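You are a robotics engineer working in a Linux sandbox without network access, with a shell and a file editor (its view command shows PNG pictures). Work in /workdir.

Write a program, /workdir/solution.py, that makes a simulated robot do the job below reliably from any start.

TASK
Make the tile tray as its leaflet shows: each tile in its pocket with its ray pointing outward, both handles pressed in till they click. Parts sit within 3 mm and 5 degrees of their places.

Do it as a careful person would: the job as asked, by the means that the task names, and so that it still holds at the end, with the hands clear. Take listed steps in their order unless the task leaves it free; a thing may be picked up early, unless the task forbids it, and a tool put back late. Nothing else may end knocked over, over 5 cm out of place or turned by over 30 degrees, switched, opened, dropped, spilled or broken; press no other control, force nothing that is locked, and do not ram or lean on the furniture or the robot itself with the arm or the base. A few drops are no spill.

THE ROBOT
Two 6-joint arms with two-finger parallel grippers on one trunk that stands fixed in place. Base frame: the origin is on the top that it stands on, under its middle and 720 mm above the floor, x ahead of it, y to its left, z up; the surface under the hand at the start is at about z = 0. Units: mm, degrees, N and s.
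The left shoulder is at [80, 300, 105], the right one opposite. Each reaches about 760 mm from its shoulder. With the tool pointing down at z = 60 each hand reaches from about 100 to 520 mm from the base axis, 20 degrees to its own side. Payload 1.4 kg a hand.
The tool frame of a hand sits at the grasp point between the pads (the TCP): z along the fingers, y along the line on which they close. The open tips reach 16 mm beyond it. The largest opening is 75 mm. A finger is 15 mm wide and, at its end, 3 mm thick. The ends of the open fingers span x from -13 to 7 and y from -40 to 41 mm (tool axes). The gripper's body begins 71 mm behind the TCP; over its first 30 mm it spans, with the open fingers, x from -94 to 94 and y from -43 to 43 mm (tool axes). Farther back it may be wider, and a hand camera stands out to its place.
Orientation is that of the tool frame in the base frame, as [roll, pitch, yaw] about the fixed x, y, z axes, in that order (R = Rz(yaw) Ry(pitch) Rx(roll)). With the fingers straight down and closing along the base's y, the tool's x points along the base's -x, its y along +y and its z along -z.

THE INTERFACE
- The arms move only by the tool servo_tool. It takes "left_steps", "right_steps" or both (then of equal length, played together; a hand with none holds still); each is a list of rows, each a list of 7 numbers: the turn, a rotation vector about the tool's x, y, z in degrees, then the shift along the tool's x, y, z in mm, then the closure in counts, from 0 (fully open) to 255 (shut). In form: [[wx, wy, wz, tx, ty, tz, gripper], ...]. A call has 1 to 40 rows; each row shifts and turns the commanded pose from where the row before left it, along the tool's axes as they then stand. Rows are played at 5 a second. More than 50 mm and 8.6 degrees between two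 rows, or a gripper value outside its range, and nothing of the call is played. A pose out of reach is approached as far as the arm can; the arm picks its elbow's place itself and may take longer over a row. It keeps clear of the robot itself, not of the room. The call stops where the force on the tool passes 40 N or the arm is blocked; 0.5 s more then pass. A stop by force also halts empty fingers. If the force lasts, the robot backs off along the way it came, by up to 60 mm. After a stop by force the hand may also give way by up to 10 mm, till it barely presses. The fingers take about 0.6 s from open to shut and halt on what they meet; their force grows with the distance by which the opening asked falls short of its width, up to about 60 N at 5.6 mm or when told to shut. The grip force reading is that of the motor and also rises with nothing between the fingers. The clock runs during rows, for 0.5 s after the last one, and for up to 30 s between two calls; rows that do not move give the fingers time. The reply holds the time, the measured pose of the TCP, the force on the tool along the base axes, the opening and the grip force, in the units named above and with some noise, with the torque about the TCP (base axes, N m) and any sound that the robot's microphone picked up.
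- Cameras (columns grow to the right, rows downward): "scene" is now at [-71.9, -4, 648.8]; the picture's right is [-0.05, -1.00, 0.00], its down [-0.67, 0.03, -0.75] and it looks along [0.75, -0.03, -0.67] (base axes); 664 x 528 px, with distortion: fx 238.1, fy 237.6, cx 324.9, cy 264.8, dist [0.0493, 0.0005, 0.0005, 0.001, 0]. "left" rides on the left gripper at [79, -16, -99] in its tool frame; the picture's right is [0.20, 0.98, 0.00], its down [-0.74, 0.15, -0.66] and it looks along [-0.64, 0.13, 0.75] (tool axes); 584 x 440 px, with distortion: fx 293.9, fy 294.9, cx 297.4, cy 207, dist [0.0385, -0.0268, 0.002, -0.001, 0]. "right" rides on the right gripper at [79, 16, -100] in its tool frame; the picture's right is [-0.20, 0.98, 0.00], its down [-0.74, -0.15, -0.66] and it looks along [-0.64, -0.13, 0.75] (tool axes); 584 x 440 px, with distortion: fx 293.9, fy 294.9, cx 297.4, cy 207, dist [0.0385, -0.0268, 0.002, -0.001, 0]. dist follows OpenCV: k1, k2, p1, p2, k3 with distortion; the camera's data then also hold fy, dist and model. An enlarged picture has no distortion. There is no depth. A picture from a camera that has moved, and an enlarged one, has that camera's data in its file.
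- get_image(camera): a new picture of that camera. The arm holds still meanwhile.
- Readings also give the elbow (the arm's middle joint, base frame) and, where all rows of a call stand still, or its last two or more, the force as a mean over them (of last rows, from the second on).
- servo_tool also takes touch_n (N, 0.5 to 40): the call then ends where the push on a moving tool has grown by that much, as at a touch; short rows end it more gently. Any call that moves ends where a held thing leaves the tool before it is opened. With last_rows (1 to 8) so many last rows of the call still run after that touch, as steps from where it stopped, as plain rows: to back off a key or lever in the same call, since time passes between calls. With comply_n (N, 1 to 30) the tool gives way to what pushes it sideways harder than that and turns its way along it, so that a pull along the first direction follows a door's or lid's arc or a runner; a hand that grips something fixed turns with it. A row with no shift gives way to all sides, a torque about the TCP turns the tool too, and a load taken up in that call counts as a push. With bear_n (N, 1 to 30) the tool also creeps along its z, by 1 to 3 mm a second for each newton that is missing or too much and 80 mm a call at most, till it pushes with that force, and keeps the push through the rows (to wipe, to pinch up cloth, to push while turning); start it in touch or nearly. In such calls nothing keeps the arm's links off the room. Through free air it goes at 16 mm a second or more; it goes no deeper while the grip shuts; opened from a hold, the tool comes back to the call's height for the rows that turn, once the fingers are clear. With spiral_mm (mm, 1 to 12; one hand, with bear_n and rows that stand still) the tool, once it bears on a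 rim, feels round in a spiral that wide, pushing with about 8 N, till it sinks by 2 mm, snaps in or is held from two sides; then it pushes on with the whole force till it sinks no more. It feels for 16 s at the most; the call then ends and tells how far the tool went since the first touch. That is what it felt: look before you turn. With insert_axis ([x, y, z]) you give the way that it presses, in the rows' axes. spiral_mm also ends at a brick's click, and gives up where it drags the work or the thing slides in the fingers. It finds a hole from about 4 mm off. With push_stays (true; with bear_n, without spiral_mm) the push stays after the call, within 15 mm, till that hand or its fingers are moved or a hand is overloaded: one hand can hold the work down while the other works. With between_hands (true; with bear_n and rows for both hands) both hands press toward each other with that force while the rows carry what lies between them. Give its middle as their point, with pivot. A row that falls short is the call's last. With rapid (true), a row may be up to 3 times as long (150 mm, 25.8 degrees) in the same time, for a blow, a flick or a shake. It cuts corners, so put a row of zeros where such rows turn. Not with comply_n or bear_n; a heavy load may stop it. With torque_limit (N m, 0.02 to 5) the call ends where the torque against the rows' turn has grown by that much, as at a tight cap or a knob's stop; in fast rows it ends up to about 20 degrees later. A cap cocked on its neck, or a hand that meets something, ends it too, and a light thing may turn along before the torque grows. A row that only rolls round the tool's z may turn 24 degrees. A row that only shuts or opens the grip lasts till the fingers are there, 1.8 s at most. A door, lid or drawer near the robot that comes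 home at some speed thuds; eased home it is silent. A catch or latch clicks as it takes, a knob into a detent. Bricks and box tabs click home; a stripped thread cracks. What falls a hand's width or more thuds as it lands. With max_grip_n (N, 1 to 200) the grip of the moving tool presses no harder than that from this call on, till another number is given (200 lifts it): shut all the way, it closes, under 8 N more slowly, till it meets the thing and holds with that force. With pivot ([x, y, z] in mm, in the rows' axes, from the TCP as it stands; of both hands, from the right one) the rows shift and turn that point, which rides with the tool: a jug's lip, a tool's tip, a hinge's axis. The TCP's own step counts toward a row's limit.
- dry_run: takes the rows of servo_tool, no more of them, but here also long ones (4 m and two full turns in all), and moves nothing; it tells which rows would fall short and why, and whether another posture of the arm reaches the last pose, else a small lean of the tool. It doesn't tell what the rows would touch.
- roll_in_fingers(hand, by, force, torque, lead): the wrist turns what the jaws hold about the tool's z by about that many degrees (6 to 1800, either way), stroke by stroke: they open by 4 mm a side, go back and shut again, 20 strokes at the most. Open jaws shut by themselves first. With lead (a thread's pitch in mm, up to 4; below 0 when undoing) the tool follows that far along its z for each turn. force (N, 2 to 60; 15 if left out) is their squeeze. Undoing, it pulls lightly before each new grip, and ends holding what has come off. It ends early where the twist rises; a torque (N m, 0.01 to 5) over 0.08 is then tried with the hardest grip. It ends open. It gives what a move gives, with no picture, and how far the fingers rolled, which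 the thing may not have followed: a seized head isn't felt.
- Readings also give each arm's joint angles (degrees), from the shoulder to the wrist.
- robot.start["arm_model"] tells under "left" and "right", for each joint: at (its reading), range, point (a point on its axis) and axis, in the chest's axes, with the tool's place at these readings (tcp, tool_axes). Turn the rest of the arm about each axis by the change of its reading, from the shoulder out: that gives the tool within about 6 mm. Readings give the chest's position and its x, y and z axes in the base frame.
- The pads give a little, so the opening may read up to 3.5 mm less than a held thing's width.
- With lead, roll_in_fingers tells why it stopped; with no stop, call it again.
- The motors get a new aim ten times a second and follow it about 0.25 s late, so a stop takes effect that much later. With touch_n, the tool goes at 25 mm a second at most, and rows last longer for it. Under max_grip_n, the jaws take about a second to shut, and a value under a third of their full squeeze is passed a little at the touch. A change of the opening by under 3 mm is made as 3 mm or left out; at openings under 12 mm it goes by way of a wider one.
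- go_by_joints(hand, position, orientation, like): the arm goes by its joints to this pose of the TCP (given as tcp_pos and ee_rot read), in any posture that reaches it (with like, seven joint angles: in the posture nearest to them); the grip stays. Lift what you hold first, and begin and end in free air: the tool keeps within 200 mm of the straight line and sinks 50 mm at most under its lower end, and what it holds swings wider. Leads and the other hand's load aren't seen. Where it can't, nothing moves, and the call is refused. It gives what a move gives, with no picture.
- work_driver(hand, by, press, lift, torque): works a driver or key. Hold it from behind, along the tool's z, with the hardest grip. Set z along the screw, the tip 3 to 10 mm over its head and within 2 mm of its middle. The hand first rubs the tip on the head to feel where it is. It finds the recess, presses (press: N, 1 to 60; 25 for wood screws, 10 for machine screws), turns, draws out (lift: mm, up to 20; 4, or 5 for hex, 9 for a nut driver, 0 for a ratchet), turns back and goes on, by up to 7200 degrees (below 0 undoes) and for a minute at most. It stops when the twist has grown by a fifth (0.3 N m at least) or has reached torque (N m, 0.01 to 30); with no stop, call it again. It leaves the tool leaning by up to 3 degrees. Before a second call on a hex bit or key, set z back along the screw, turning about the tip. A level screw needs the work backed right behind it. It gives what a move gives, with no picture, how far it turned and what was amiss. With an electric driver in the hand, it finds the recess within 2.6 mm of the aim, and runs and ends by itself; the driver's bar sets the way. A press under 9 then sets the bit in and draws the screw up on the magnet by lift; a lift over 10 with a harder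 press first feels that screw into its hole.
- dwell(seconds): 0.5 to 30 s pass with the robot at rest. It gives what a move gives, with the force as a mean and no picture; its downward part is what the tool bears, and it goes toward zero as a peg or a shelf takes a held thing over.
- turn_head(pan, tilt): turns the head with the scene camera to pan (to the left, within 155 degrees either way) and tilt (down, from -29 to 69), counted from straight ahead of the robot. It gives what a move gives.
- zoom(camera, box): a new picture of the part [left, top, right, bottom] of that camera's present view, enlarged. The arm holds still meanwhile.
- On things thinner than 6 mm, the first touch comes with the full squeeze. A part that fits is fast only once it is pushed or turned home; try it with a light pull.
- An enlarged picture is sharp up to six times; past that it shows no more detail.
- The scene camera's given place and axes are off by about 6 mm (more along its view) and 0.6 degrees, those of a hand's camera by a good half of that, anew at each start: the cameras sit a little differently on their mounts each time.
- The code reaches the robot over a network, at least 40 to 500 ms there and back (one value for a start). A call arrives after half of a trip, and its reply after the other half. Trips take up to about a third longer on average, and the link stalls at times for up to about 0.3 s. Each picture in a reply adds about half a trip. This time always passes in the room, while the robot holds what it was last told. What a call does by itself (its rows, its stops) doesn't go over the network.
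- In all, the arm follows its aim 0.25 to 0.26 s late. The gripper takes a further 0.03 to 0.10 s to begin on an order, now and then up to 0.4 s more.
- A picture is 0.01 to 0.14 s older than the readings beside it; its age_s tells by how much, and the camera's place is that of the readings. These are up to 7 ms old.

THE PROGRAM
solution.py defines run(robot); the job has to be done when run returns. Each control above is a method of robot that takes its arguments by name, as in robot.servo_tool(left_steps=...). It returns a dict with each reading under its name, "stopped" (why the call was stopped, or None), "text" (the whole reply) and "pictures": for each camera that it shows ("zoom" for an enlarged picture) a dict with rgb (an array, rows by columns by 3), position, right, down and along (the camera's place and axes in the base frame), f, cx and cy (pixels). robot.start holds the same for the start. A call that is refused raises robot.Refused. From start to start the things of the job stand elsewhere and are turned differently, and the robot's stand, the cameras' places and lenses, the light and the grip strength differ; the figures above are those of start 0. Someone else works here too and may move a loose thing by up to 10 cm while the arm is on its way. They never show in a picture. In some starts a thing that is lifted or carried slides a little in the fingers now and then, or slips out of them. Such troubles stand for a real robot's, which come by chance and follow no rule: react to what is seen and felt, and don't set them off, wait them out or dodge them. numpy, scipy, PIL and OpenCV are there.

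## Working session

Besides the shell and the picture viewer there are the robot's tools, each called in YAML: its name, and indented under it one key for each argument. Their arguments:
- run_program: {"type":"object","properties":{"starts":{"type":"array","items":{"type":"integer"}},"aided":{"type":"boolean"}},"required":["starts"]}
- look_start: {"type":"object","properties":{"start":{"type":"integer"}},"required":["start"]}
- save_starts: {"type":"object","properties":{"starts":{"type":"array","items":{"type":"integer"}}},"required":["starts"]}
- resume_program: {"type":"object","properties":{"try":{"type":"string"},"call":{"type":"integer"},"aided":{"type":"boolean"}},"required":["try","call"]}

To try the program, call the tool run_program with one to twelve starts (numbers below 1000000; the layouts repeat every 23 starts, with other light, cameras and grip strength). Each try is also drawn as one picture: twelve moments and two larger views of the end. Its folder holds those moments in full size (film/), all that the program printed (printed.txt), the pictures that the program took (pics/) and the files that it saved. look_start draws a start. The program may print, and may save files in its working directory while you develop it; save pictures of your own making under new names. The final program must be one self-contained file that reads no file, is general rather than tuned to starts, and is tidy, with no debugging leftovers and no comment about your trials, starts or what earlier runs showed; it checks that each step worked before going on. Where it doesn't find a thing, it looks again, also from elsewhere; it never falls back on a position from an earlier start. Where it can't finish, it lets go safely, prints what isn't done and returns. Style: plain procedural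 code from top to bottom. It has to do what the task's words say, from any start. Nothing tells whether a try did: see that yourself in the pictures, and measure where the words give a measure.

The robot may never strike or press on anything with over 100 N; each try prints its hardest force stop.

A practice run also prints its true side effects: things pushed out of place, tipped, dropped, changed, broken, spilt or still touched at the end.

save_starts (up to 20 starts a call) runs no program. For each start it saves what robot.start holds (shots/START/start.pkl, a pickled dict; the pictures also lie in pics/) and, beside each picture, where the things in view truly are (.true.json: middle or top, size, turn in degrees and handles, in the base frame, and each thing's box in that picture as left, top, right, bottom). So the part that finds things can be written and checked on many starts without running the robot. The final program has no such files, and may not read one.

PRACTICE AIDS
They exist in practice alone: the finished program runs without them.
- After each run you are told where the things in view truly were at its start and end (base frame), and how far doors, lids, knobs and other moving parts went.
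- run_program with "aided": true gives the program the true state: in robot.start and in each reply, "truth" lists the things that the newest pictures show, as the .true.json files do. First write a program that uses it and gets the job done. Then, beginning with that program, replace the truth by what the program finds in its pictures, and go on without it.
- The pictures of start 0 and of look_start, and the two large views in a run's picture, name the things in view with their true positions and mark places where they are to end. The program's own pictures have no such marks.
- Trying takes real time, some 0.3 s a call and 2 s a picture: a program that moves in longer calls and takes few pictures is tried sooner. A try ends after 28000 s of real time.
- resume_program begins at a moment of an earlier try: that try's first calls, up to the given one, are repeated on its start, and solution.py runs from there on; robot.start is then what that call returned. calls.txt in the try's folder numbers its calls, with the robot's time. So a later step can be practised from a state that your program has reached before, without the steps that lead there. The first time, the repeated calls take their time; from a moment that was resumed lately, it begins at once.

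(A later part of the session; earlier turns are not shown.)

run_program:
  starts: [104,105,106,107,108,109,110,111,112,113,114,115]
  aided: true

```text
start 104: the program ran to its end; ended at 774 s after 516 calls; force stops 0; side effects: none; picture: runs/030_start104/film.png
truly, at the start (base frame, mm): teal tile middle [295.0, 415.0, 15.0], turned -94.0 degrees; blue tile middle [381.0, 467.0, 15.0], turned -29.0 degrees; purple tile middle [484.0, -400.0, 15.0], turned -153.0 degrees; green tile middle [278.0, -406.0, 15.0], turned 101.0 degrees; yellow tile middle [460.0, 345.0, 15.0], turned -115.0 degrees; pink tile middle [458.0, -309.0, 15.0], turned 160.0 degrees; white tile middle [380.0, 330.0, 15.0], turned 92.0 degrees; orange tile middle [241.0, -234.0, 15.0], turned 59.0 degrees; red tile middle [295.0, 330.0, 15.0], turned 3.0 degrees; tray handle middle [470.0, 119.0, 31.0], turned 51.0 degrees; tray handle middle [456.0, -96.0, 6.0], turned -4.0 degrees; tile work board middle [355.0, 245.0, 11.0], turned -90.0 degrees; tile parts board middle [372.0, -388.0, 5.0], turned -92.0 degrees; tray frame middle [310.0, 147.0, 17.0], turned -90.0 degrees; tile tray leaflet middle [648.0, 1.0, 133.0], turned -90.0 degrees
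truly, at the end (base frame, mm): teal tile middle [364.0, 201.0, 24.0], turned -90.0 degrees; blue tile middle [363.0, 148.0, 24.0], turned -90.0 degrees; purple tile middle [363.0, 94.0, 24.0], turned -90.0 degrees; green tile middle [310.0, 200.0, 24.0], turned -90.0 degrees; yellow tile middle [310.0, 147.0, 24.0], turned -180.0 degrees; pink tile middle [310.0, 95.0, 24.0], turned -90.0 degrees; white tile middle [257.0, 201.0, 24.0], turned -90.0 degrees; orange tile middle [258.0, 147.0, 24.0], turned -90.0 degrees; red tile middle [258.0, 93.0, 24.0], turned -90.0 degrees; tray handle middle [311.0, 49.0, 36.0], turned 90.0 degrees; tray handle middle [310.0, 245.0, 36.0], turned -90.0 degrees; tile parts board middle [372.0, -388.0, 5.0], turned -92.0 degrees

start 105: the program ran to its end; ended at 1093 s after 692 calls; force stops 0; side effects: none; picture: runs/030_start105/film.png
truly, at the start (base frame, mm): teal tile middle [307.0, 480.0, 15.0], turned -35.0 degrees; blue tile middle [504.0, 573.0, 14.0], turned 160.0 degrees; purple tile middle [454.0, -184.0, 15.0], turned 42.0 degrees; green tile middle [168.0, -150.0, 12.0], turned 144.0 degrees; yellow tile middle [494.0, 474.0, 15.0], turned -174.0 degrees; pink tile middle [242.0, -333.0, 15.0], turned 122.0 degrees; white tile middle [412.0, 564.0, 15.0], turned 136.0 degrees; orange tile middle [329.0, -276.0, 15.0], turned -147.0 degrees; red tile middle [450.0, 406.0, 15.0], turned 170.0 degrees; tray handle middle [514.0, 221.0, 15.0], turned 4.0 degrees; tray handle middle [383.0, 103.0, 10.0], turned -90.0 degrees; tile parts board middle [335.0, -248.0, 5.0], turned -90.0 degrees; tile work board middle [355.0, 345.0, 11.0], turned -90.0 degrees; tray frame middle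 [310.0, 247.0, 17.0], turned -90.0 degrees
truly, at the end (base frame, mm): teal tile middle [364.0, 301.0, 24.0], turned -90.0 degrees; blue tile middle [363.0, 249.0, 24.0], turned -90.0 degrees; purple tile middle [363.0, 194.0, 24.0], turned -90.0 degrees; green tile middle [311.0, 301.0, 24.0], turned -90.0 degrees; yellow tile middle [311.0, 248.0, 24.0], turned 180.0 degrees; pink tile middle [311.0, 195.0, 24.0], turned -90.0 degrees; white tile middle [257.0, 301.0, 24.0], turned -90.0 degrees; orange tile middle [257.0, 249.0, 24.0], turned -90.0 degrees; red tile middle [258.0, 195.0, 24.0], turned -90.0 degrees; tray handle middle [311.0, 150.0, 36.0], turned -90.0 degrees; tray handle middle [311.0, 346.0, 36.0], turned -90.0 degrees; tile parts board middle [335.0, -248.0, 5.0], turned -90.0 degrees

start 106: the program ran to its end; ended at 903 s after 613 calls; force stops 0; side effects: none; picture: runs/030_start106/film.png
truly, at the start (base frame, mm): teal tile middle [340.0, 451.0, 15.0], turned 158.0 degrees; blue tile middle [426.0, 468.0, 15.0], turned -77.0 degrees; purple tile middle [269.0, -387.0, 15.0], turned 153.0 degrees; green tile middle [455.0, -361.0, 15.0], turned -129.0 degrees; yellow tile middle [510.0, 476.0, 14.0], turned -154.0 degrees; pink tile middle [352.0, -418.0, 15.0], turned 127.0 degrees; white tile middle [463.0, 327.0, 15.0], turned 165.0 degrees; orange tile middle [477.0, -227.0, 15.0], turned -39.0 degrees; red tile middle [261.0, 318.0, 15.0], turned 141.0 degrees; tray handle middle [497.0, 224.0, 22.0], turned 180.0 degrees; tray handle middle [452.0, 12.0, 14.0], turned -98.0 degrees; tile parts board middle [350.0, -341.0, 5.0], turned -92.0 degrees; tile work board middle [355.0, 245.0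, 11.0], turned -90.0 degrees; tile tray leaflet middle [648.0, 22.0, 133.0], turned -90.0 degrees; order tray middle [430.0, 880.0, 195.0], turned -90.0 degrees; tray frame middle [310.0, 147.0, 17.0], turned -90.0 degrees
truly, at the end (base frame, mm): teal tile middle [363.0, 200.0, 24.0], turned -90.0 degrees; blue tile middle [361.0, 148.0, 24.0], turned -90.0 degrees; purple tile middle [362.0, 94.0, 24.0], turned -90.0 degrees; green tile middle [309.0, 200.0, 24.0], turned -90.0 degrees; yellow tile middle [310.0, 148.0, 24.0], turned 180.0 degrees; pink tile middle [309.0, 95.0, 24.0], turned -90.0 degrees; white tile middle [257.0, 200.0, 24.0], turned -90.0 degrees; orange tile middle [256.0, 149.0, 24.0], turned -90.0 degrees; red tile middle [256.0, 95.0, 24.0], turned -90.0 degrees; tray handle middle [309.0, 246.0, 36.0], turned 90.0 degrees; tray handle middle [309.0, 50.0, 36.0], turned -90.0 degrees; tile parts board middle [350.0, -341.0, 5.0], turned -92.0 degrees

start 107: the program ran to its end; ended at 1208 s after 671 calls; force stops 0; side effects: none; picture: runs/030_start107/film.png
truly, at the start (base frame, mm): teal tile middle [310.0, 507.0, 15.0], turned -175.0 degrees; blue tile middle [475.0, 502.0, 15.0], turned 174.0 degrees; purple tile middle [309.0, -345.0, 15.0], turned -116.0 degrees; green tile middle [503.0, -231.0, 15.0], turned 176.0 degrees; yellow tile middle [519.0, 425.0, 13.0], turned -137.0 degrees; pink tile middle [337.0, -191.0, 15.0], turned -20.0 degrees; white tile middle [387.0, 454.0, 15.0], turned 62.0 degrees; orange tile middle [467.0, -290.0, 15.0], turned 176.0 degrees; red tile middle [261.0, 401.0, 15.0], turned 114.0 degrees; tray handle middle [476.0, 256.0, 31.0], turned 56.0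 degrees; tray handle middle [332.0, 33.0, 6.0], turned -85.0 degrees; tile parts board middle [368.0, -303.0, 5.0], turned -93.0 degrees; order tray middle [430.0, 930.0, 195.0], turned -90.0 degrees; tile work board middle [355.0, 295.0, 11.0], turned -90.0 degrees
truly, at the end (base frame, mm): teal tile middle [364.0, 250.0, 24.0], turned -90.0 degrees; blue tile middle [363.0, 198.0, 24.0], turned -90.0 degrees; purple tile middle [363.0, 144.0, 24.0], turned -90.0 degrees; green tile middle [311.0, 251.0, 24.0], turned -90.0 degrees; yellow tile middle [310.0, 197.0, 24.0], turned -180.0 degrees; pink tile middle [311.0, 145.0, 24.0], turned -90.0 degrees; white tile middle [257.0, 250.0, 24.0], turned -90.0 degrees; orange tile middle [258.0, 198.0, 24.0], turned -90.0 degrees; red tile middle [257.0, 145.0, 24.0], turned -90.0 degrees; tray handle middle [310.0, 100.0, 36.0], turned -90.0 degrees; tray handle middle [311.0, 296.0, 36.0], turned -91.0 degrees; tile parts board middle [368.0, -303.0, 5.0], turned -93.0 degrees

start 108: the program ran to its end; ended at 835 s after 575 calls; force stops 0; side effects: none; picture: runs/030_start108/film.png
truly, at the start (base frame, mm): teal tile middle [465.0, 452.0, 15.0], turned -111.0 degrees; blue tile middle [313.0, 453.0, 15.0], turned 136.0 degrees; purple tile middle [455.0, -225.0, 15.0], turned 87.0 degrees; green tile middle [325.0, -340.0, 15.0], turned -85.0 degrees; yellow tile middle [505.0, 328.0, 15.0], turned -62.0 degrees; pink tile middle [245.0, -195.0, 15.0], turned 10.0 degrees; white tile middle [406.0, 305.0, 15.0], turned -10.0 degrees; orange tile middle [422.0, -353.0, 15.0], turned -24.0 degrees; red tile middle [265.0, 303.0, 15.0], turned -164.0 degrees; tray handle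 middle [492.0, 211.0, 23.0], turned 180.0 degrees; tray handle middle [470.0, 41.0, 16.0], turned -65.0 degrees; tile parts board middle [356.0, -307.0, 5.0], turned -87.0 degrees; tile work board middle [355.0, 245.0, 11.0], turned -90.0 degrees; tray frame middle [310.0, 147.0, 17.0], turned -90.0 degrees; tile tray leaflet middle [644.0, 2.0, 133.0], turned -89.0 degrees
truly, at the end (base frame, mm): teal tile middle [363.0, 200.0, 24.0], turned -90.0 degrees; blue tile middle [363.0, 147.0, 24.0], turned -90.0 degrees; purple tile middle [362.0, 93.0, 24.0], turned -90.0 degrees; green tile middle [309.0, 200.0, 24.0], turned -90.0 degrees; yellow tile middle [308.0, 147.0, 24.0], turned -90.0 degrees; pink tile middle [309.0, 94.0, 24.0], turned -90.0 degrees; white tile middle [256.0, 201.0, 24.0], turned -90.0 degrees; orange tile middle [257.0, 148.0, 24.0], turned -90.0 degrees; red tile middle [257.0, 94.0, 24.0], turned -90.0 degrees; tray handle middle [309.0, 49.0, 36.0], turned 90.0 degrees; tray handle middle [310.0, 245.0, 36.0], turned 90.0 degrees; tile parts board middle [356.0, -307.0, 5.0], turned -87.0 degrees

start 109: the program ran to its end; ended at 907 s after 603 calls; force stops 0; side effects: none; picture: runs/030_start109/film.png
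truly, at the start (base frame, mm): teal tile middle [382.0, 584.0, 12.0], turned 18.0 degrees; blue tile middle [275.0, 526.0, 15.0], turned -73.0 degrees; purple tile middle [414.0, -281.0, 15.0], turned -120.0 degrees; green tile middle [282.0, -165.0, 15.0], turned 98.0 degrees; yellow tile middle [476.0, 562.0, 15.0], turned -45.0 degrees; pink tile middle [318.0, -258.0, 15.0], turned 72.0 degrees; white tile middle [380.0, 430.0, 15.0], turned 92.0 degrees; orange tile middle [323.0, -355.0, 15.0], turned -17.0 degrees; red tile middle [464.0, 439.0, 15.0], turned 168.0 degrees; tray handle middle [510.0, 175.0, 15.0], turned 0.0 degrees; tray handle middle [469.0, 29.0, 6.0], turned -62.0 degrees; tile parts board middle [413.0, -280.0, 5.0], turned -95.0 degrees; tile work board middle [355.0, 345.0, 11.0], turned -90.0 degrees; tray frame middle [310.0, 247.0, 17.0], turned -90.0 degrees; order tray middle [430.0, 980.0, 195.0], turned -90.0 degrees
truly, at the end (base frame, mm): teal tile middle [363.0, 301.0, 24.0], turned -90.0 degrees; blue tile middle [362.0, 249.0, 24.0], turned -90.0 degrees; purple tile middle [363.0, 194.0, 24.0], turned -90.0 degrees; green tile middle [310.0, 301.0, 24.0], turned -90.0 degrees; yellow tile middle [310.0, 248.0, 24.0], turned -90.0 degrees; pink tile middle [311.0, 195.0, 24.0], turned -90.0 degrees; white tile middle [257.0, 300.0, 24.0], turned -90.0 degrees; orange tile middle [257.0, 247.0, 24.0], turned -90.0 degrees; red tile middle [257.0, 195.0, 24.0], turned -90.0 degrees; tray handle middle [311.0, 150.0, 36.0], turned -90.0 degrees; tray handle middle [310.0, 346.0, 36.0], turned -90.0 degrees; tile parts board middle [413.0, -280.0, 5.0], turned -95.0 degrees

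start 110: the program ran to its end; ended at 911 s after 583 calls; force stops 0; side effects: none; picture: runs/030_start110/film.png
truly, at the start (base frame, mm): teal tile middle [261.0, 445.0, 15.0], turned -16.0 degrees; blue tile middle [397.0, 482.0, 15.0], turned -82.0 degrees; purple tile middle [218.0, -184.0, 15.0], turned 76.0 degrees; green tile middle [292.0, -200.0, 15.0], turned -64.0 degrees; yellow tile middle [483.0, 405.0, 15.0], turned 6.0 degrees; pink tile middle [482.0, -212.0, 15.0], turned -100.0 degrees; white tile middle [488.0, 509.0, 15.0], turned 42.0 degrees; orange tile middle [454.0, -284.0, 15.0], turned -121.0 degrees; red tile middle [363.0, 357.0, 15.0], turned 66.0 degrees; tray handle middle [517.0, 236.0, 16.0], turned 1.0 degrees; tray handle middle [410.0, -165.0, 16.0], turned -164.0 degrees; tile parts board middle [360.0, -293.0, 5.0], turned -92.0 degrees; tile work board middle [355.0, 295.0, 11.0], turned -90.0 degrees; order tray middle [430.0, 930.0, 195.0], turned -90.0 degrees; tray frame middle [310.0, 197.0, 17.0], turned -90.0 degrees
truly, at the end (base frame, mm): teal tile middle [363.0, 250.0, 24.0], turned -90.0 degrees; blue tile middle [363.0, 198.0, 24.0], turned -90.0 degrees; purple tile middle [364.0, 143.0, 24.0], turned -90.0 degrees; green tile middle [310.0, 249.0, 24.0], turned -90.0 degrees; yellow tile middle [310.0, 196.0, 24.0], turned 0.0 degrees; pink tile middle [312.0, 144.0, 24.0], turned -90.0 degrees; white tile middle [257.0, 250.0, 24.0], turned -90.0 degrees; orange tile middle [258.0, 196.0, 24.0], turned -90.0 degrees; red tile middle [257.0, 143.0, 24.0], turned -90.0 degrees; tray handle middle [311.0, 295.0, 36.0], turned -90.0 degrees; tray handle middle [311.0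, 99.0, 36.0], turned -90.0 degrees; tile parts board middle [360.0, -293.0, 5.0], turned -92.0 degrees

start 111: the program ran to its end; ended at 927 s after 552 calls; force stops 0; side effects: none; picture: runs/030_start111/film.png
truly, at the start (base frame, mm): teal tile middle [354.0, 483.0, 12.0], turned -7.0 degrees; blue tile middle [270.0, 449.0, 15.0], turned 158.0 degrees; purple tile middle [461.0, -250.0, 15.0], turned -70.0 degrees; green tile middle [265.0, -320.0, 15.0], turned -42.0 degrees; yellow tile middle [492.0, 428.0, 15.0], turned -35.0 degrees; pink tile middle [243.0, -231.0, 15.0], turned 80.0 degrees; white tile middle [526.0, 310.0, 12.0], turned 123.0 degrees; orange tile middle [390.0, -393.0, 15.0], turned 177.0 degrees; red tile middle [312.0, 345.0, 15.0], turned 6.0 degrees; tray handle middle [470.0, 230.0, 33.0], turned 0.0 degrees; tray handle middle [398.0, -163.0, 13.0], turned 77.0 degrees; tile parts board middle [365.0, -330.0, 5.0], turned -91.0 degrees; tile work board middle [355.0, 245.0, 11.0], turned -90.0 degrees; tile tray leaflet middle [640.0, 10.0, 133.0], turned -90.0 degrees; tray frame middle [310.0, 147.0, 17.0], turned -90.0 degrees; order tray middle [430.0, 880.0, 195.0], turned -90.0 degrees
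truly, at the end (base frame, mm): teal tile middle [364.0, 201.0, 24.0], turned -90.0 degrees; blue tile middle [364.0, 148.0, 24.0], turned -90.0 degrees; purple tile middle [364.0, 94.0, 24.0], turned -90.0 degrees; green tile middle [312.0, 201.0, 24.0], turned -90.0 degrees; yellow tile middle [310.0, 147.0, 24.0], turned -90.0 degrees; pink tile middle [310.0, 95.0, 24.0], turned -90.0 degrees; white tile middle [257.0, 201.0, 24.0], turned -90.0 degrees; orange tile middle [258.0, 147.0, 24.0], turned -90.0 degrees; red tile middle [258.0, 94.0, 24.0], turned -90.0 degrees; tray handle middle [311.0, 49.0, 36.0], turned -89.0 degrees; tray handle middle [311.0, 245.0, 36.0], turned -91.0 degrees; tile parts board middle [365.0, -330.0, 5.0], turned -91.0 degrees

start 112: the program ran to its end; ended at 1111 s after 616 calls; force stops 0; side effects: none; picture: runs/030_start112/film.png
truly, at the start (base frame, mm): teal tile middle [493.0, 462.0, 15.0], turned 31.0 degrees; blue tile middle [229.0, 479.0, 12.0], turned -175.0 degrees; purple tile middle [312.0, -407.0, 15.0], turned 149.0 degrees; green tile middle [415.0, -427.0, 15.0], turned 114.0 degrees; yellow tile middle [306.0, 344.0, 15.0], turned -6.0 degrees; pink tile middle [257.0, -215.0, 15.0], turned 96.0 degrees; white tile middle [466.0, 325.0, 15.0], turned -162.0 degrees; orange tile middle [458.0, -226.0, 15.0], turned 166.0 degrees; red tile middle [385.0, 441.0, 15.0], turned 104.0 degrees; tray handle middle [480.0, 178.0, 16.0], turned 92.0 degrees; tray handle middle [471.0, -76.0, 6.0], turned 141.0 degrees; tile parts board middle [375.0, -340.0, 5.0], turned -90.0 degrees; tile work board middle [355.0, 245.0, 11.0], turned -90.0 degrees; tray frame middle [310.0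, 147.0, 17.0], turned -90.0 degrees; tile tray leaflet middle [640.0, 10.0, 133.0], turned -90.0 degrees
truly, at the end (base frame, mm): teal tile middle [363.0, 201.0, 24.0], turned -90.0 degrees; blue tile middle [363.0, 148.0, 24.0], turned -90.0 degrees; purple tile middle [363.0, 93.0, 24.0], turned -90.0 degrees; green tile middle [310.0, 199.0, 24.0], turned -90.0 degrees; yellow tile middle [310.0, 148.0, 24.0], turned 0.0 degrees; pink tile middle [311.0, 94.0, 24.0], turned -90.0 degrees; white tile middle [257.0, 200.0, 24.0], turned -90.0 degrees; orange tile middle [258.0, 146.0, 24.0], turned -90.0 degrees; red tile middle [257.0, 95.0, 24.0], turned -90.0 degrees; tray handle middle [311.0, 49.0, 36.0], turned -90.0 degrees; tray handle middle [310.0, 245.0, 36.0], turned -89.0 degrees; tile parts board middle [375.0, -340.0, 5.0], turned -90.0 degrees

start 113: the program ran to its end; ended at 960 s after 611 calls; force stops 0; side effects: none; picture: runs/030_start113/film.png
truly, at the start (base frame, mm): teal tile middle [421.0, 414.0, 15.0], turned 48.0 degrees; blue tile middle [265.0, 582.0, 12.0], turned 110.0 degrees; purple tile middle [492.0, -191.0, 15.0], turned -48.0 degrees; green tile middle [414.0, -239.0, 15.0], turned -20.0 degrees; yellow tile middle [521.0, 538.0, 13.0], turned 142.0 degrees; pink tile middle [262.0, -308.0, 15.0], turned 19.0 degrees; white tile middle [526.0, 408.0, 11.0], turned 102.0 degrees; orange tile middle [408.0, -322.0, 15.0], turned 2.0 degrees; red tile middle [309.0, 506.0, 15.0], turned -111.0 degrees; tray handle middle [434.0, 181.0, 16.0], turned -174.0 degrees; tray handle middle [426.0, 9.0, 6.0], turned -105.0 degrees; tile parts board middle [375.0, -240.0, 5.0], turned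 -90.0 degrees; tile work board middle [355.0, 345.0, 11.0], turned -90.0 degrees; tray frame middle [310.0, 247.0, 17.0], turned -90.0 degrees; order tray middle [430.0, 980.0, 195.0], turned -90.0 degrees; tile tray leaflet middle [642.0, 77.0, 133.0], turned -89.0 degrees
truly, at the end (base frame, mm): teal tile middle [363.0, 300.0, 24.0], turned -90.0 degrees; blue tile middle [363.0, 248.0, 24.0], turned -90.0 degrees; purple tile middle [363.0, 195.0, 24.0], turned -90.0 degrees; green tile middle [309.0, 300.0, 24.0], turned -90.0 degrees; yellow tile middle [309.0, 247.0, 24.0], turned 90.0 degrees; pink tile middle [309.0, 195.0, 24.0], turned -90.0 degrees; white tile middle [257.0, 301.0, 24.0], turned -90.0 degrees; orange tile middle [257.0, 247.0, 24.0], turned -90.0 degrees; red tile middle [257.0, 194.0, 24.0], turned -90.0 degrees; tray handle middle [309.0, 345.0, 36.0], turned -90.0 degrees; tray handle middle [310.0, 149.0, 36.0], turned -89.0 degrees; tile parts board middle [375.0, -240.0, 5.0], turned -90.0 degrees

start 114: the program ran to its end; ended at 982 s after 639 calls; force stops 0; side effects: none; picture: runs/030_start114/film.png
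truly, at the start (base frame, mm): teal tile middle [274.0, 534.0, 15.0], turned -70.0 degrees; blue tile middle [380.0, 515.0, 15.0], turned -177.0 degrees; purple tile middle [463.0, -164.0, 15.0], turned 74.0 degrees; green tile middle [485.0, -273.0, 15.0], turned -12.0 degrees; yellow tile middle [446.0, 414.0, 15.0], turned 60.0 degrees; pink tile middle [344.0, -215.0, 15.0], turned -66.0 degrees; white tile middle [349.0, 445.0, 15.0], turned -28.0 degrees; orange tile middle [306.0, -374.0, 15.0], turned -63.0 degrees; red tile middle [464.0, 580.0, 13.0], turned 28.0 degrees; tray handle middle [437.0, 103.0, 14.0], turned -97.0 degrees; tray handle middle [464.0, 7.0, 6.0], turned 96.0 degrees; tile parts board middle [373.0, -286.0, 5.0], turned -83.0 degrees; tile work board middle [355.0, 345.0, 11.0], turned -90.0 degrees; tray frame middle [310.0, 247.0, 17.0], turned -90.0 degrees; order tray middle [430.0, 980.0, 195.0], turned -90.0 degrees
truly, at the end (base frame, mm): teal tile middle [363.0, 300.0, 24.0], turned -90.0 degrees; blue tile middle [364.0, 246.0, 24.0], turned -90.0 degrees; purple tile middle [364.0, 194.0, 24.0], turned -90.0 degrees; green tile middle [311.0, 299.0, 24.0], turned -90.0 degrees; yellow tile middle [310.0, 246.0, 24.0], turned 0.0 degrees; pink tile middle [312.0, 193.0, 24.0], turned -90.0 degrees; white tile middle [258.0, 300.0, 24.0], turned -90.0 degrees; orange tile middle [257.0, 245.0, 24.0], turned -90.0 degrees; red tile middle [257.0, 192.0, 24.0], turned -90.0 degrees; tray handle middle [311.0, 148.0, 36.0], turned -90.0 degrees; tray handle middle [311.0, 344.0, 36.0], turned -90.0 degrees; tile parts board middle [373.0, -286.0, 5.0], turned -83.0 degrees

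start 115: the program ran to its end; ended at 1278 s after 642 calls; force stops 0; side effects: none; picture: runs/030_start115/film.png
truly, at the start (base frame, mm): teal tile middle [320.0, 428.0, 15.0], turned -151.0 degrees; blue tile middle [395.0, 450.0, 15.0], turned 15.0 degrees; purple tile middle [323.0, -307.0, 15.0], turned -133.0 degrees; green tile middle [295.0, -401.0, 15.0], turned 147.0 degrees; yellow tile middle [502.0, 333.0, 15.0], turned -9.0 degrees; pink tile middle [258.0, -225.0, 15.0], turned 65.0 degrees; white tile middle [499.0, 455.0, 15.0], turned -101.0 degrees; orange tile middle [464.0, -260.0, 15.0], turned 5.0 degrees; red tile middle [403.0, 365.0, 15.0], turned -117.0 degrees; tray handle middle [450.0, 109.0, 23.0], turned 178.0 degrees; tray handle middle [395.0, -163.0, 21.0], turned 96.0 degrees; tile work board middle [355.0, 245.0, 11.0], turned -90.0 degrees; tile parts board middle [375.0, -340.0, 5.0], turned -90.0 degrees; tray frame middle [310.0, 147.0, 17.0], turned -90.0 degrees; tile tray leaflet middle [644.0, -14.0, 133.0], turned -91.0 degrees
truly, at the end (base frame, mm): teal tile middle [362.0, 200.0, 24.0], turned -90.0 degrees; blue tile middle [362.0, 147.0, 24.0], turned -90.0 degrees; purple tile middle [363.0, 93.0, 24.0], turned -90.0 degrees; green tile middle [310.0, 199.0, 24.0], turned -90.0 degrees; yellow tile middle [309.0, 146.0, 24.0], turned -90.0 degrees; pink tile middle [310.0, 94.0, 24.0], turned -90.0 degrees; white tile middle [258.0, 200.0, 24.0], turned -90.0 degrees; orange tile middle [258.0, 146.0, 24.0], turned -90.0 degrees; red tile middle [258.0, 93.0, 24.0], turned -90.0 degrees; tray handle middle [310.0, 244.0, 36.0], turned -90.0 degrees; tray handle middle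 [310.0, 48.0, 36.0], turned -89.0 degrees; tile parts board middle [375.0, -340.0, 5.0], turned -90.0 degrees
```

```bash
cd /workdir; cat dev/build.sh; ls dev; ls runs | tail -30
```

```text
#!/bin/bash
# build.sh [extra files...]  -> solution.py
cd /workdir/dev
cat p1_geo.py p2_see.py p3_parts.py p4_arm.py p5_survey.py p6_move.py $(ls p7_*.py p8_*.py p9_*.py 2>/dev/null) "$@" > /workdir/solution.py
python3 -m py_compile /workdir/solution.py && wc -l /workdir/solution.py
build.sh
data.py
dbg.py
dbg2.py
e1.py
e2.py
e3.py
e4.py
e5.py
e6.py
heads.pkl
hset.pkl
kin0.py
lg.py
lib0.py
lib1.py
mkheads.py
mkset.py
mont.py
p1_geo.py
p2_see.py
p3_parts.py
p4_arm.py
p5_survey.py
p6_move.py
p7_find.py
p8_grasp.py
p9_work.py
probe1.py
set.pkl
set018.pkl
t_cal.py
t_fing.py
t_geo.py
t_h0.py
t_heads.py
t_hid.py
t_ho.py
t_in.py
t_leaf.py
t_plan.py
t_rel.py
t_s2.py
t_s3.py
t_s4.py
t_s5.py
t_s6.py
t_s7.py
t_sur.py
t_t2.py
t_tile.py
t_tile0.py
t_tray.py
t_y.py
tc.py
views.pkl
vis0.py
x1.py
x2.py
x3.py
x4.py
x5.py
x6.py
x7.py
023_start21
023_start22
025_start35
025_start36
025_start37
025_start38
025_start39
025_start40
025_start41
025_start42
025_start43
025_start44
025_start45
025_start47
026_start43
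027_start43
028_start40
029_start40
030_start104
030_start105
030_start106
030_start107
030_start108
030_start109
030_start110
030_start111
030_start112
030_start113
030_start114
030_start115
```

```bash
cd /workdir; grep -E "UNLOAD|LIFT FAILED|TAKE FAILED|NOT IN PLACE|SEARCH|STOPPED|thud|RESTATE|Slipped" runs/030_start*/printed.txt | cut -c1-220 | head -60
```

```text
runs/030_start105/printed.txt:[154 271s] STOPPED stopped in row 4 (left hand): the held thing left the tool; the commanded pose is now the measured one
runs/030_start105/printed.txt:[154 271s] RESTATE left
runs/030_start105/printed.txt:[155 272s] RESTATE right
runs/030_start105/printed.txt:[157 274s] UNLOAD left orange 0.0
runs/030_start105/printed.txt:Slipped from the left hand: orange
runs/030_start105/printed.txt:[506 812s] STOPPED stopped in row 6 (right hand): the held thing left the tool; the commanded pose is now the measured one
runs/030_start105/printed.txt:[506 812s] RESTATE left
runs/030_start105/printed.txt:[506 812s] RESTATE right
runs/030_start105/printed.txt:[508 816s] UNLOAD right first handle 0.0
runs/030_start105/printed.txt:Slipped from the right hand: first handle
runs/030_start105/printed.txt:[523 841s] STOPPED stopped in row 4 (right hand): the held thing left the tool; the commanded pose is now the measured one
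runs/030_start105/printed.txt:[523 841s] RESTATE left
runs/030_start105/printed.txt:[524 842s] RESTATE right
runs/030_start105/printed.txt:[526 844s] UNLOAD right first handle 0.0
runs/030_start105/printed.txt:Slipped from the right hand: first handle
runs/030_start106/printed.txt:[224 357s] STOPPED stopped in row 7 (right hand): the held thing left the tool; the commanded pose is now the measured one
runs/030_start106/printed.txt:[224 357s] RESTATE left
runs/030_start106/printed.txt:[225 358s] RESTATE right
runs/030_start106/printed.txt:[226 359s] LIFT FAILED 0.0
runs/030_start106/printed.txt:[226 359s] UNLOAD right pink 0.0
runs/030_start106/printed.txt:Slipped from the right hand: pink
runs/030_start110/printed.txt:[164 282s] RESTATE left
runs/030_start110/printed.txt:[165 282s] LIFT FAILED 46.9
runs/030_start110/printed.txt:[173 300s] UNLOAD left green 46.9
runs/030_start112/printed.txt:[80 165s] STOPPED stopped in row 5 (left hand): the held thing left the tool; the commanded pose is now the measured one
runs/030_start112/printed.txt:[80 165s] RESTATE left
runs/030_start112/printed.txt:[81 166s] RESTATE right
runs/030_start112/printed.txt:[82 167s] LIFT FAILED 0.0
runs/030_start112/printed.txt:[82 167s] UNLOAD left blue 0.0
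runs/030_start112/printed.txt:Slipped from the left hand: blue
runs/030_start112/printed.txt:[239 464s] STOPPED stopped in row 8 (right hand): the held thing left the tool; the commanded pose is now the measured one
runs/030_start112/printed.txt:[239 464s] RESTATE left
runs/030_start112/printed.txt:[240 465s] RESTATE right
runs/030_start112/printed.txt:[242 468s] UNLOAD right pink 0.0
runs/030_start112/printed.txt:Slipped from the right hand: pink
runs/030_start113/printed.txt:[181 310s] SEARCH green [219.2   1.1   9.8]
runs/030_start113/printed.txt:[183 314s] SEARCH done True
runs/030_start113/printed.txt:[347 568s] RESTATE left
runs/030_start113/printed.txt:[348 569s] LIFT FAILED 47.3
runs/030_start113/printed.txt:[358 589s] UNLOAD left white 47.3
runs/030_start114/printed.txt:[308 484s] TAKE FAILED purple 69.8
runs/030_start114/printed.txt:[311 486s] SEARCH purple [223.1   1.2  11.7]
runs/030_start114/printed.txt:[323 509s] SEARCH done True
runs/030_start114/printed.txt:[399 635s] RESTATE left
runs/030_start114/printed.txt:[401 637s] TAKE FAILED red 74.9
```

```bash
cd /workdir/dev; diff -rq . ../dev_bak6 2>/dev/null | head; ./build.sh; python3 /tmp/lint.py; cd ..; grep -nE "open\(|pickle|truth|dbg|Spy|log\(" solution.py | head
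```

```text
Only in .: build.sh
Only in .: data.py
Only in .: dbg.py
Only in .: dbg2.py
Only in .: e1.py
Only in .: e2.py
Only in .: e3.py
Only in .: e4.py
Only in .: e5.py
Only in .: e6.py
1815 /workdir/solution.py
unused globals ['run'] dups []
restate unused {None} undefined set() shadows set()
send unused {None} undefined set() shadows set()
no doc: ['shift', 'rotvec', 'apply', 'yaw_of', 'tilt_of', 'make_view', 'project', 'sample', 'outline', 'circle', 'tray_outline', 'tile_outline', 'finger_outline', 'ramp', 'yellowness', 'corners', 'over_tray', 'posts_middle', 'distinct', 'shoulder', 'joints_for', 'read_pose', 'joints', 'tool', 'finger_gap', 'connect', 'set_grip', 'hand_points', 'part_boxes', 'loose_boxes', 'work_board', 'tray_box', 'held_boxes', 'swing_to', 'other', 'turned_like', 'tile_grasps', 'carry_over', 'clicked', 'run']
long lines 27 0 126
```

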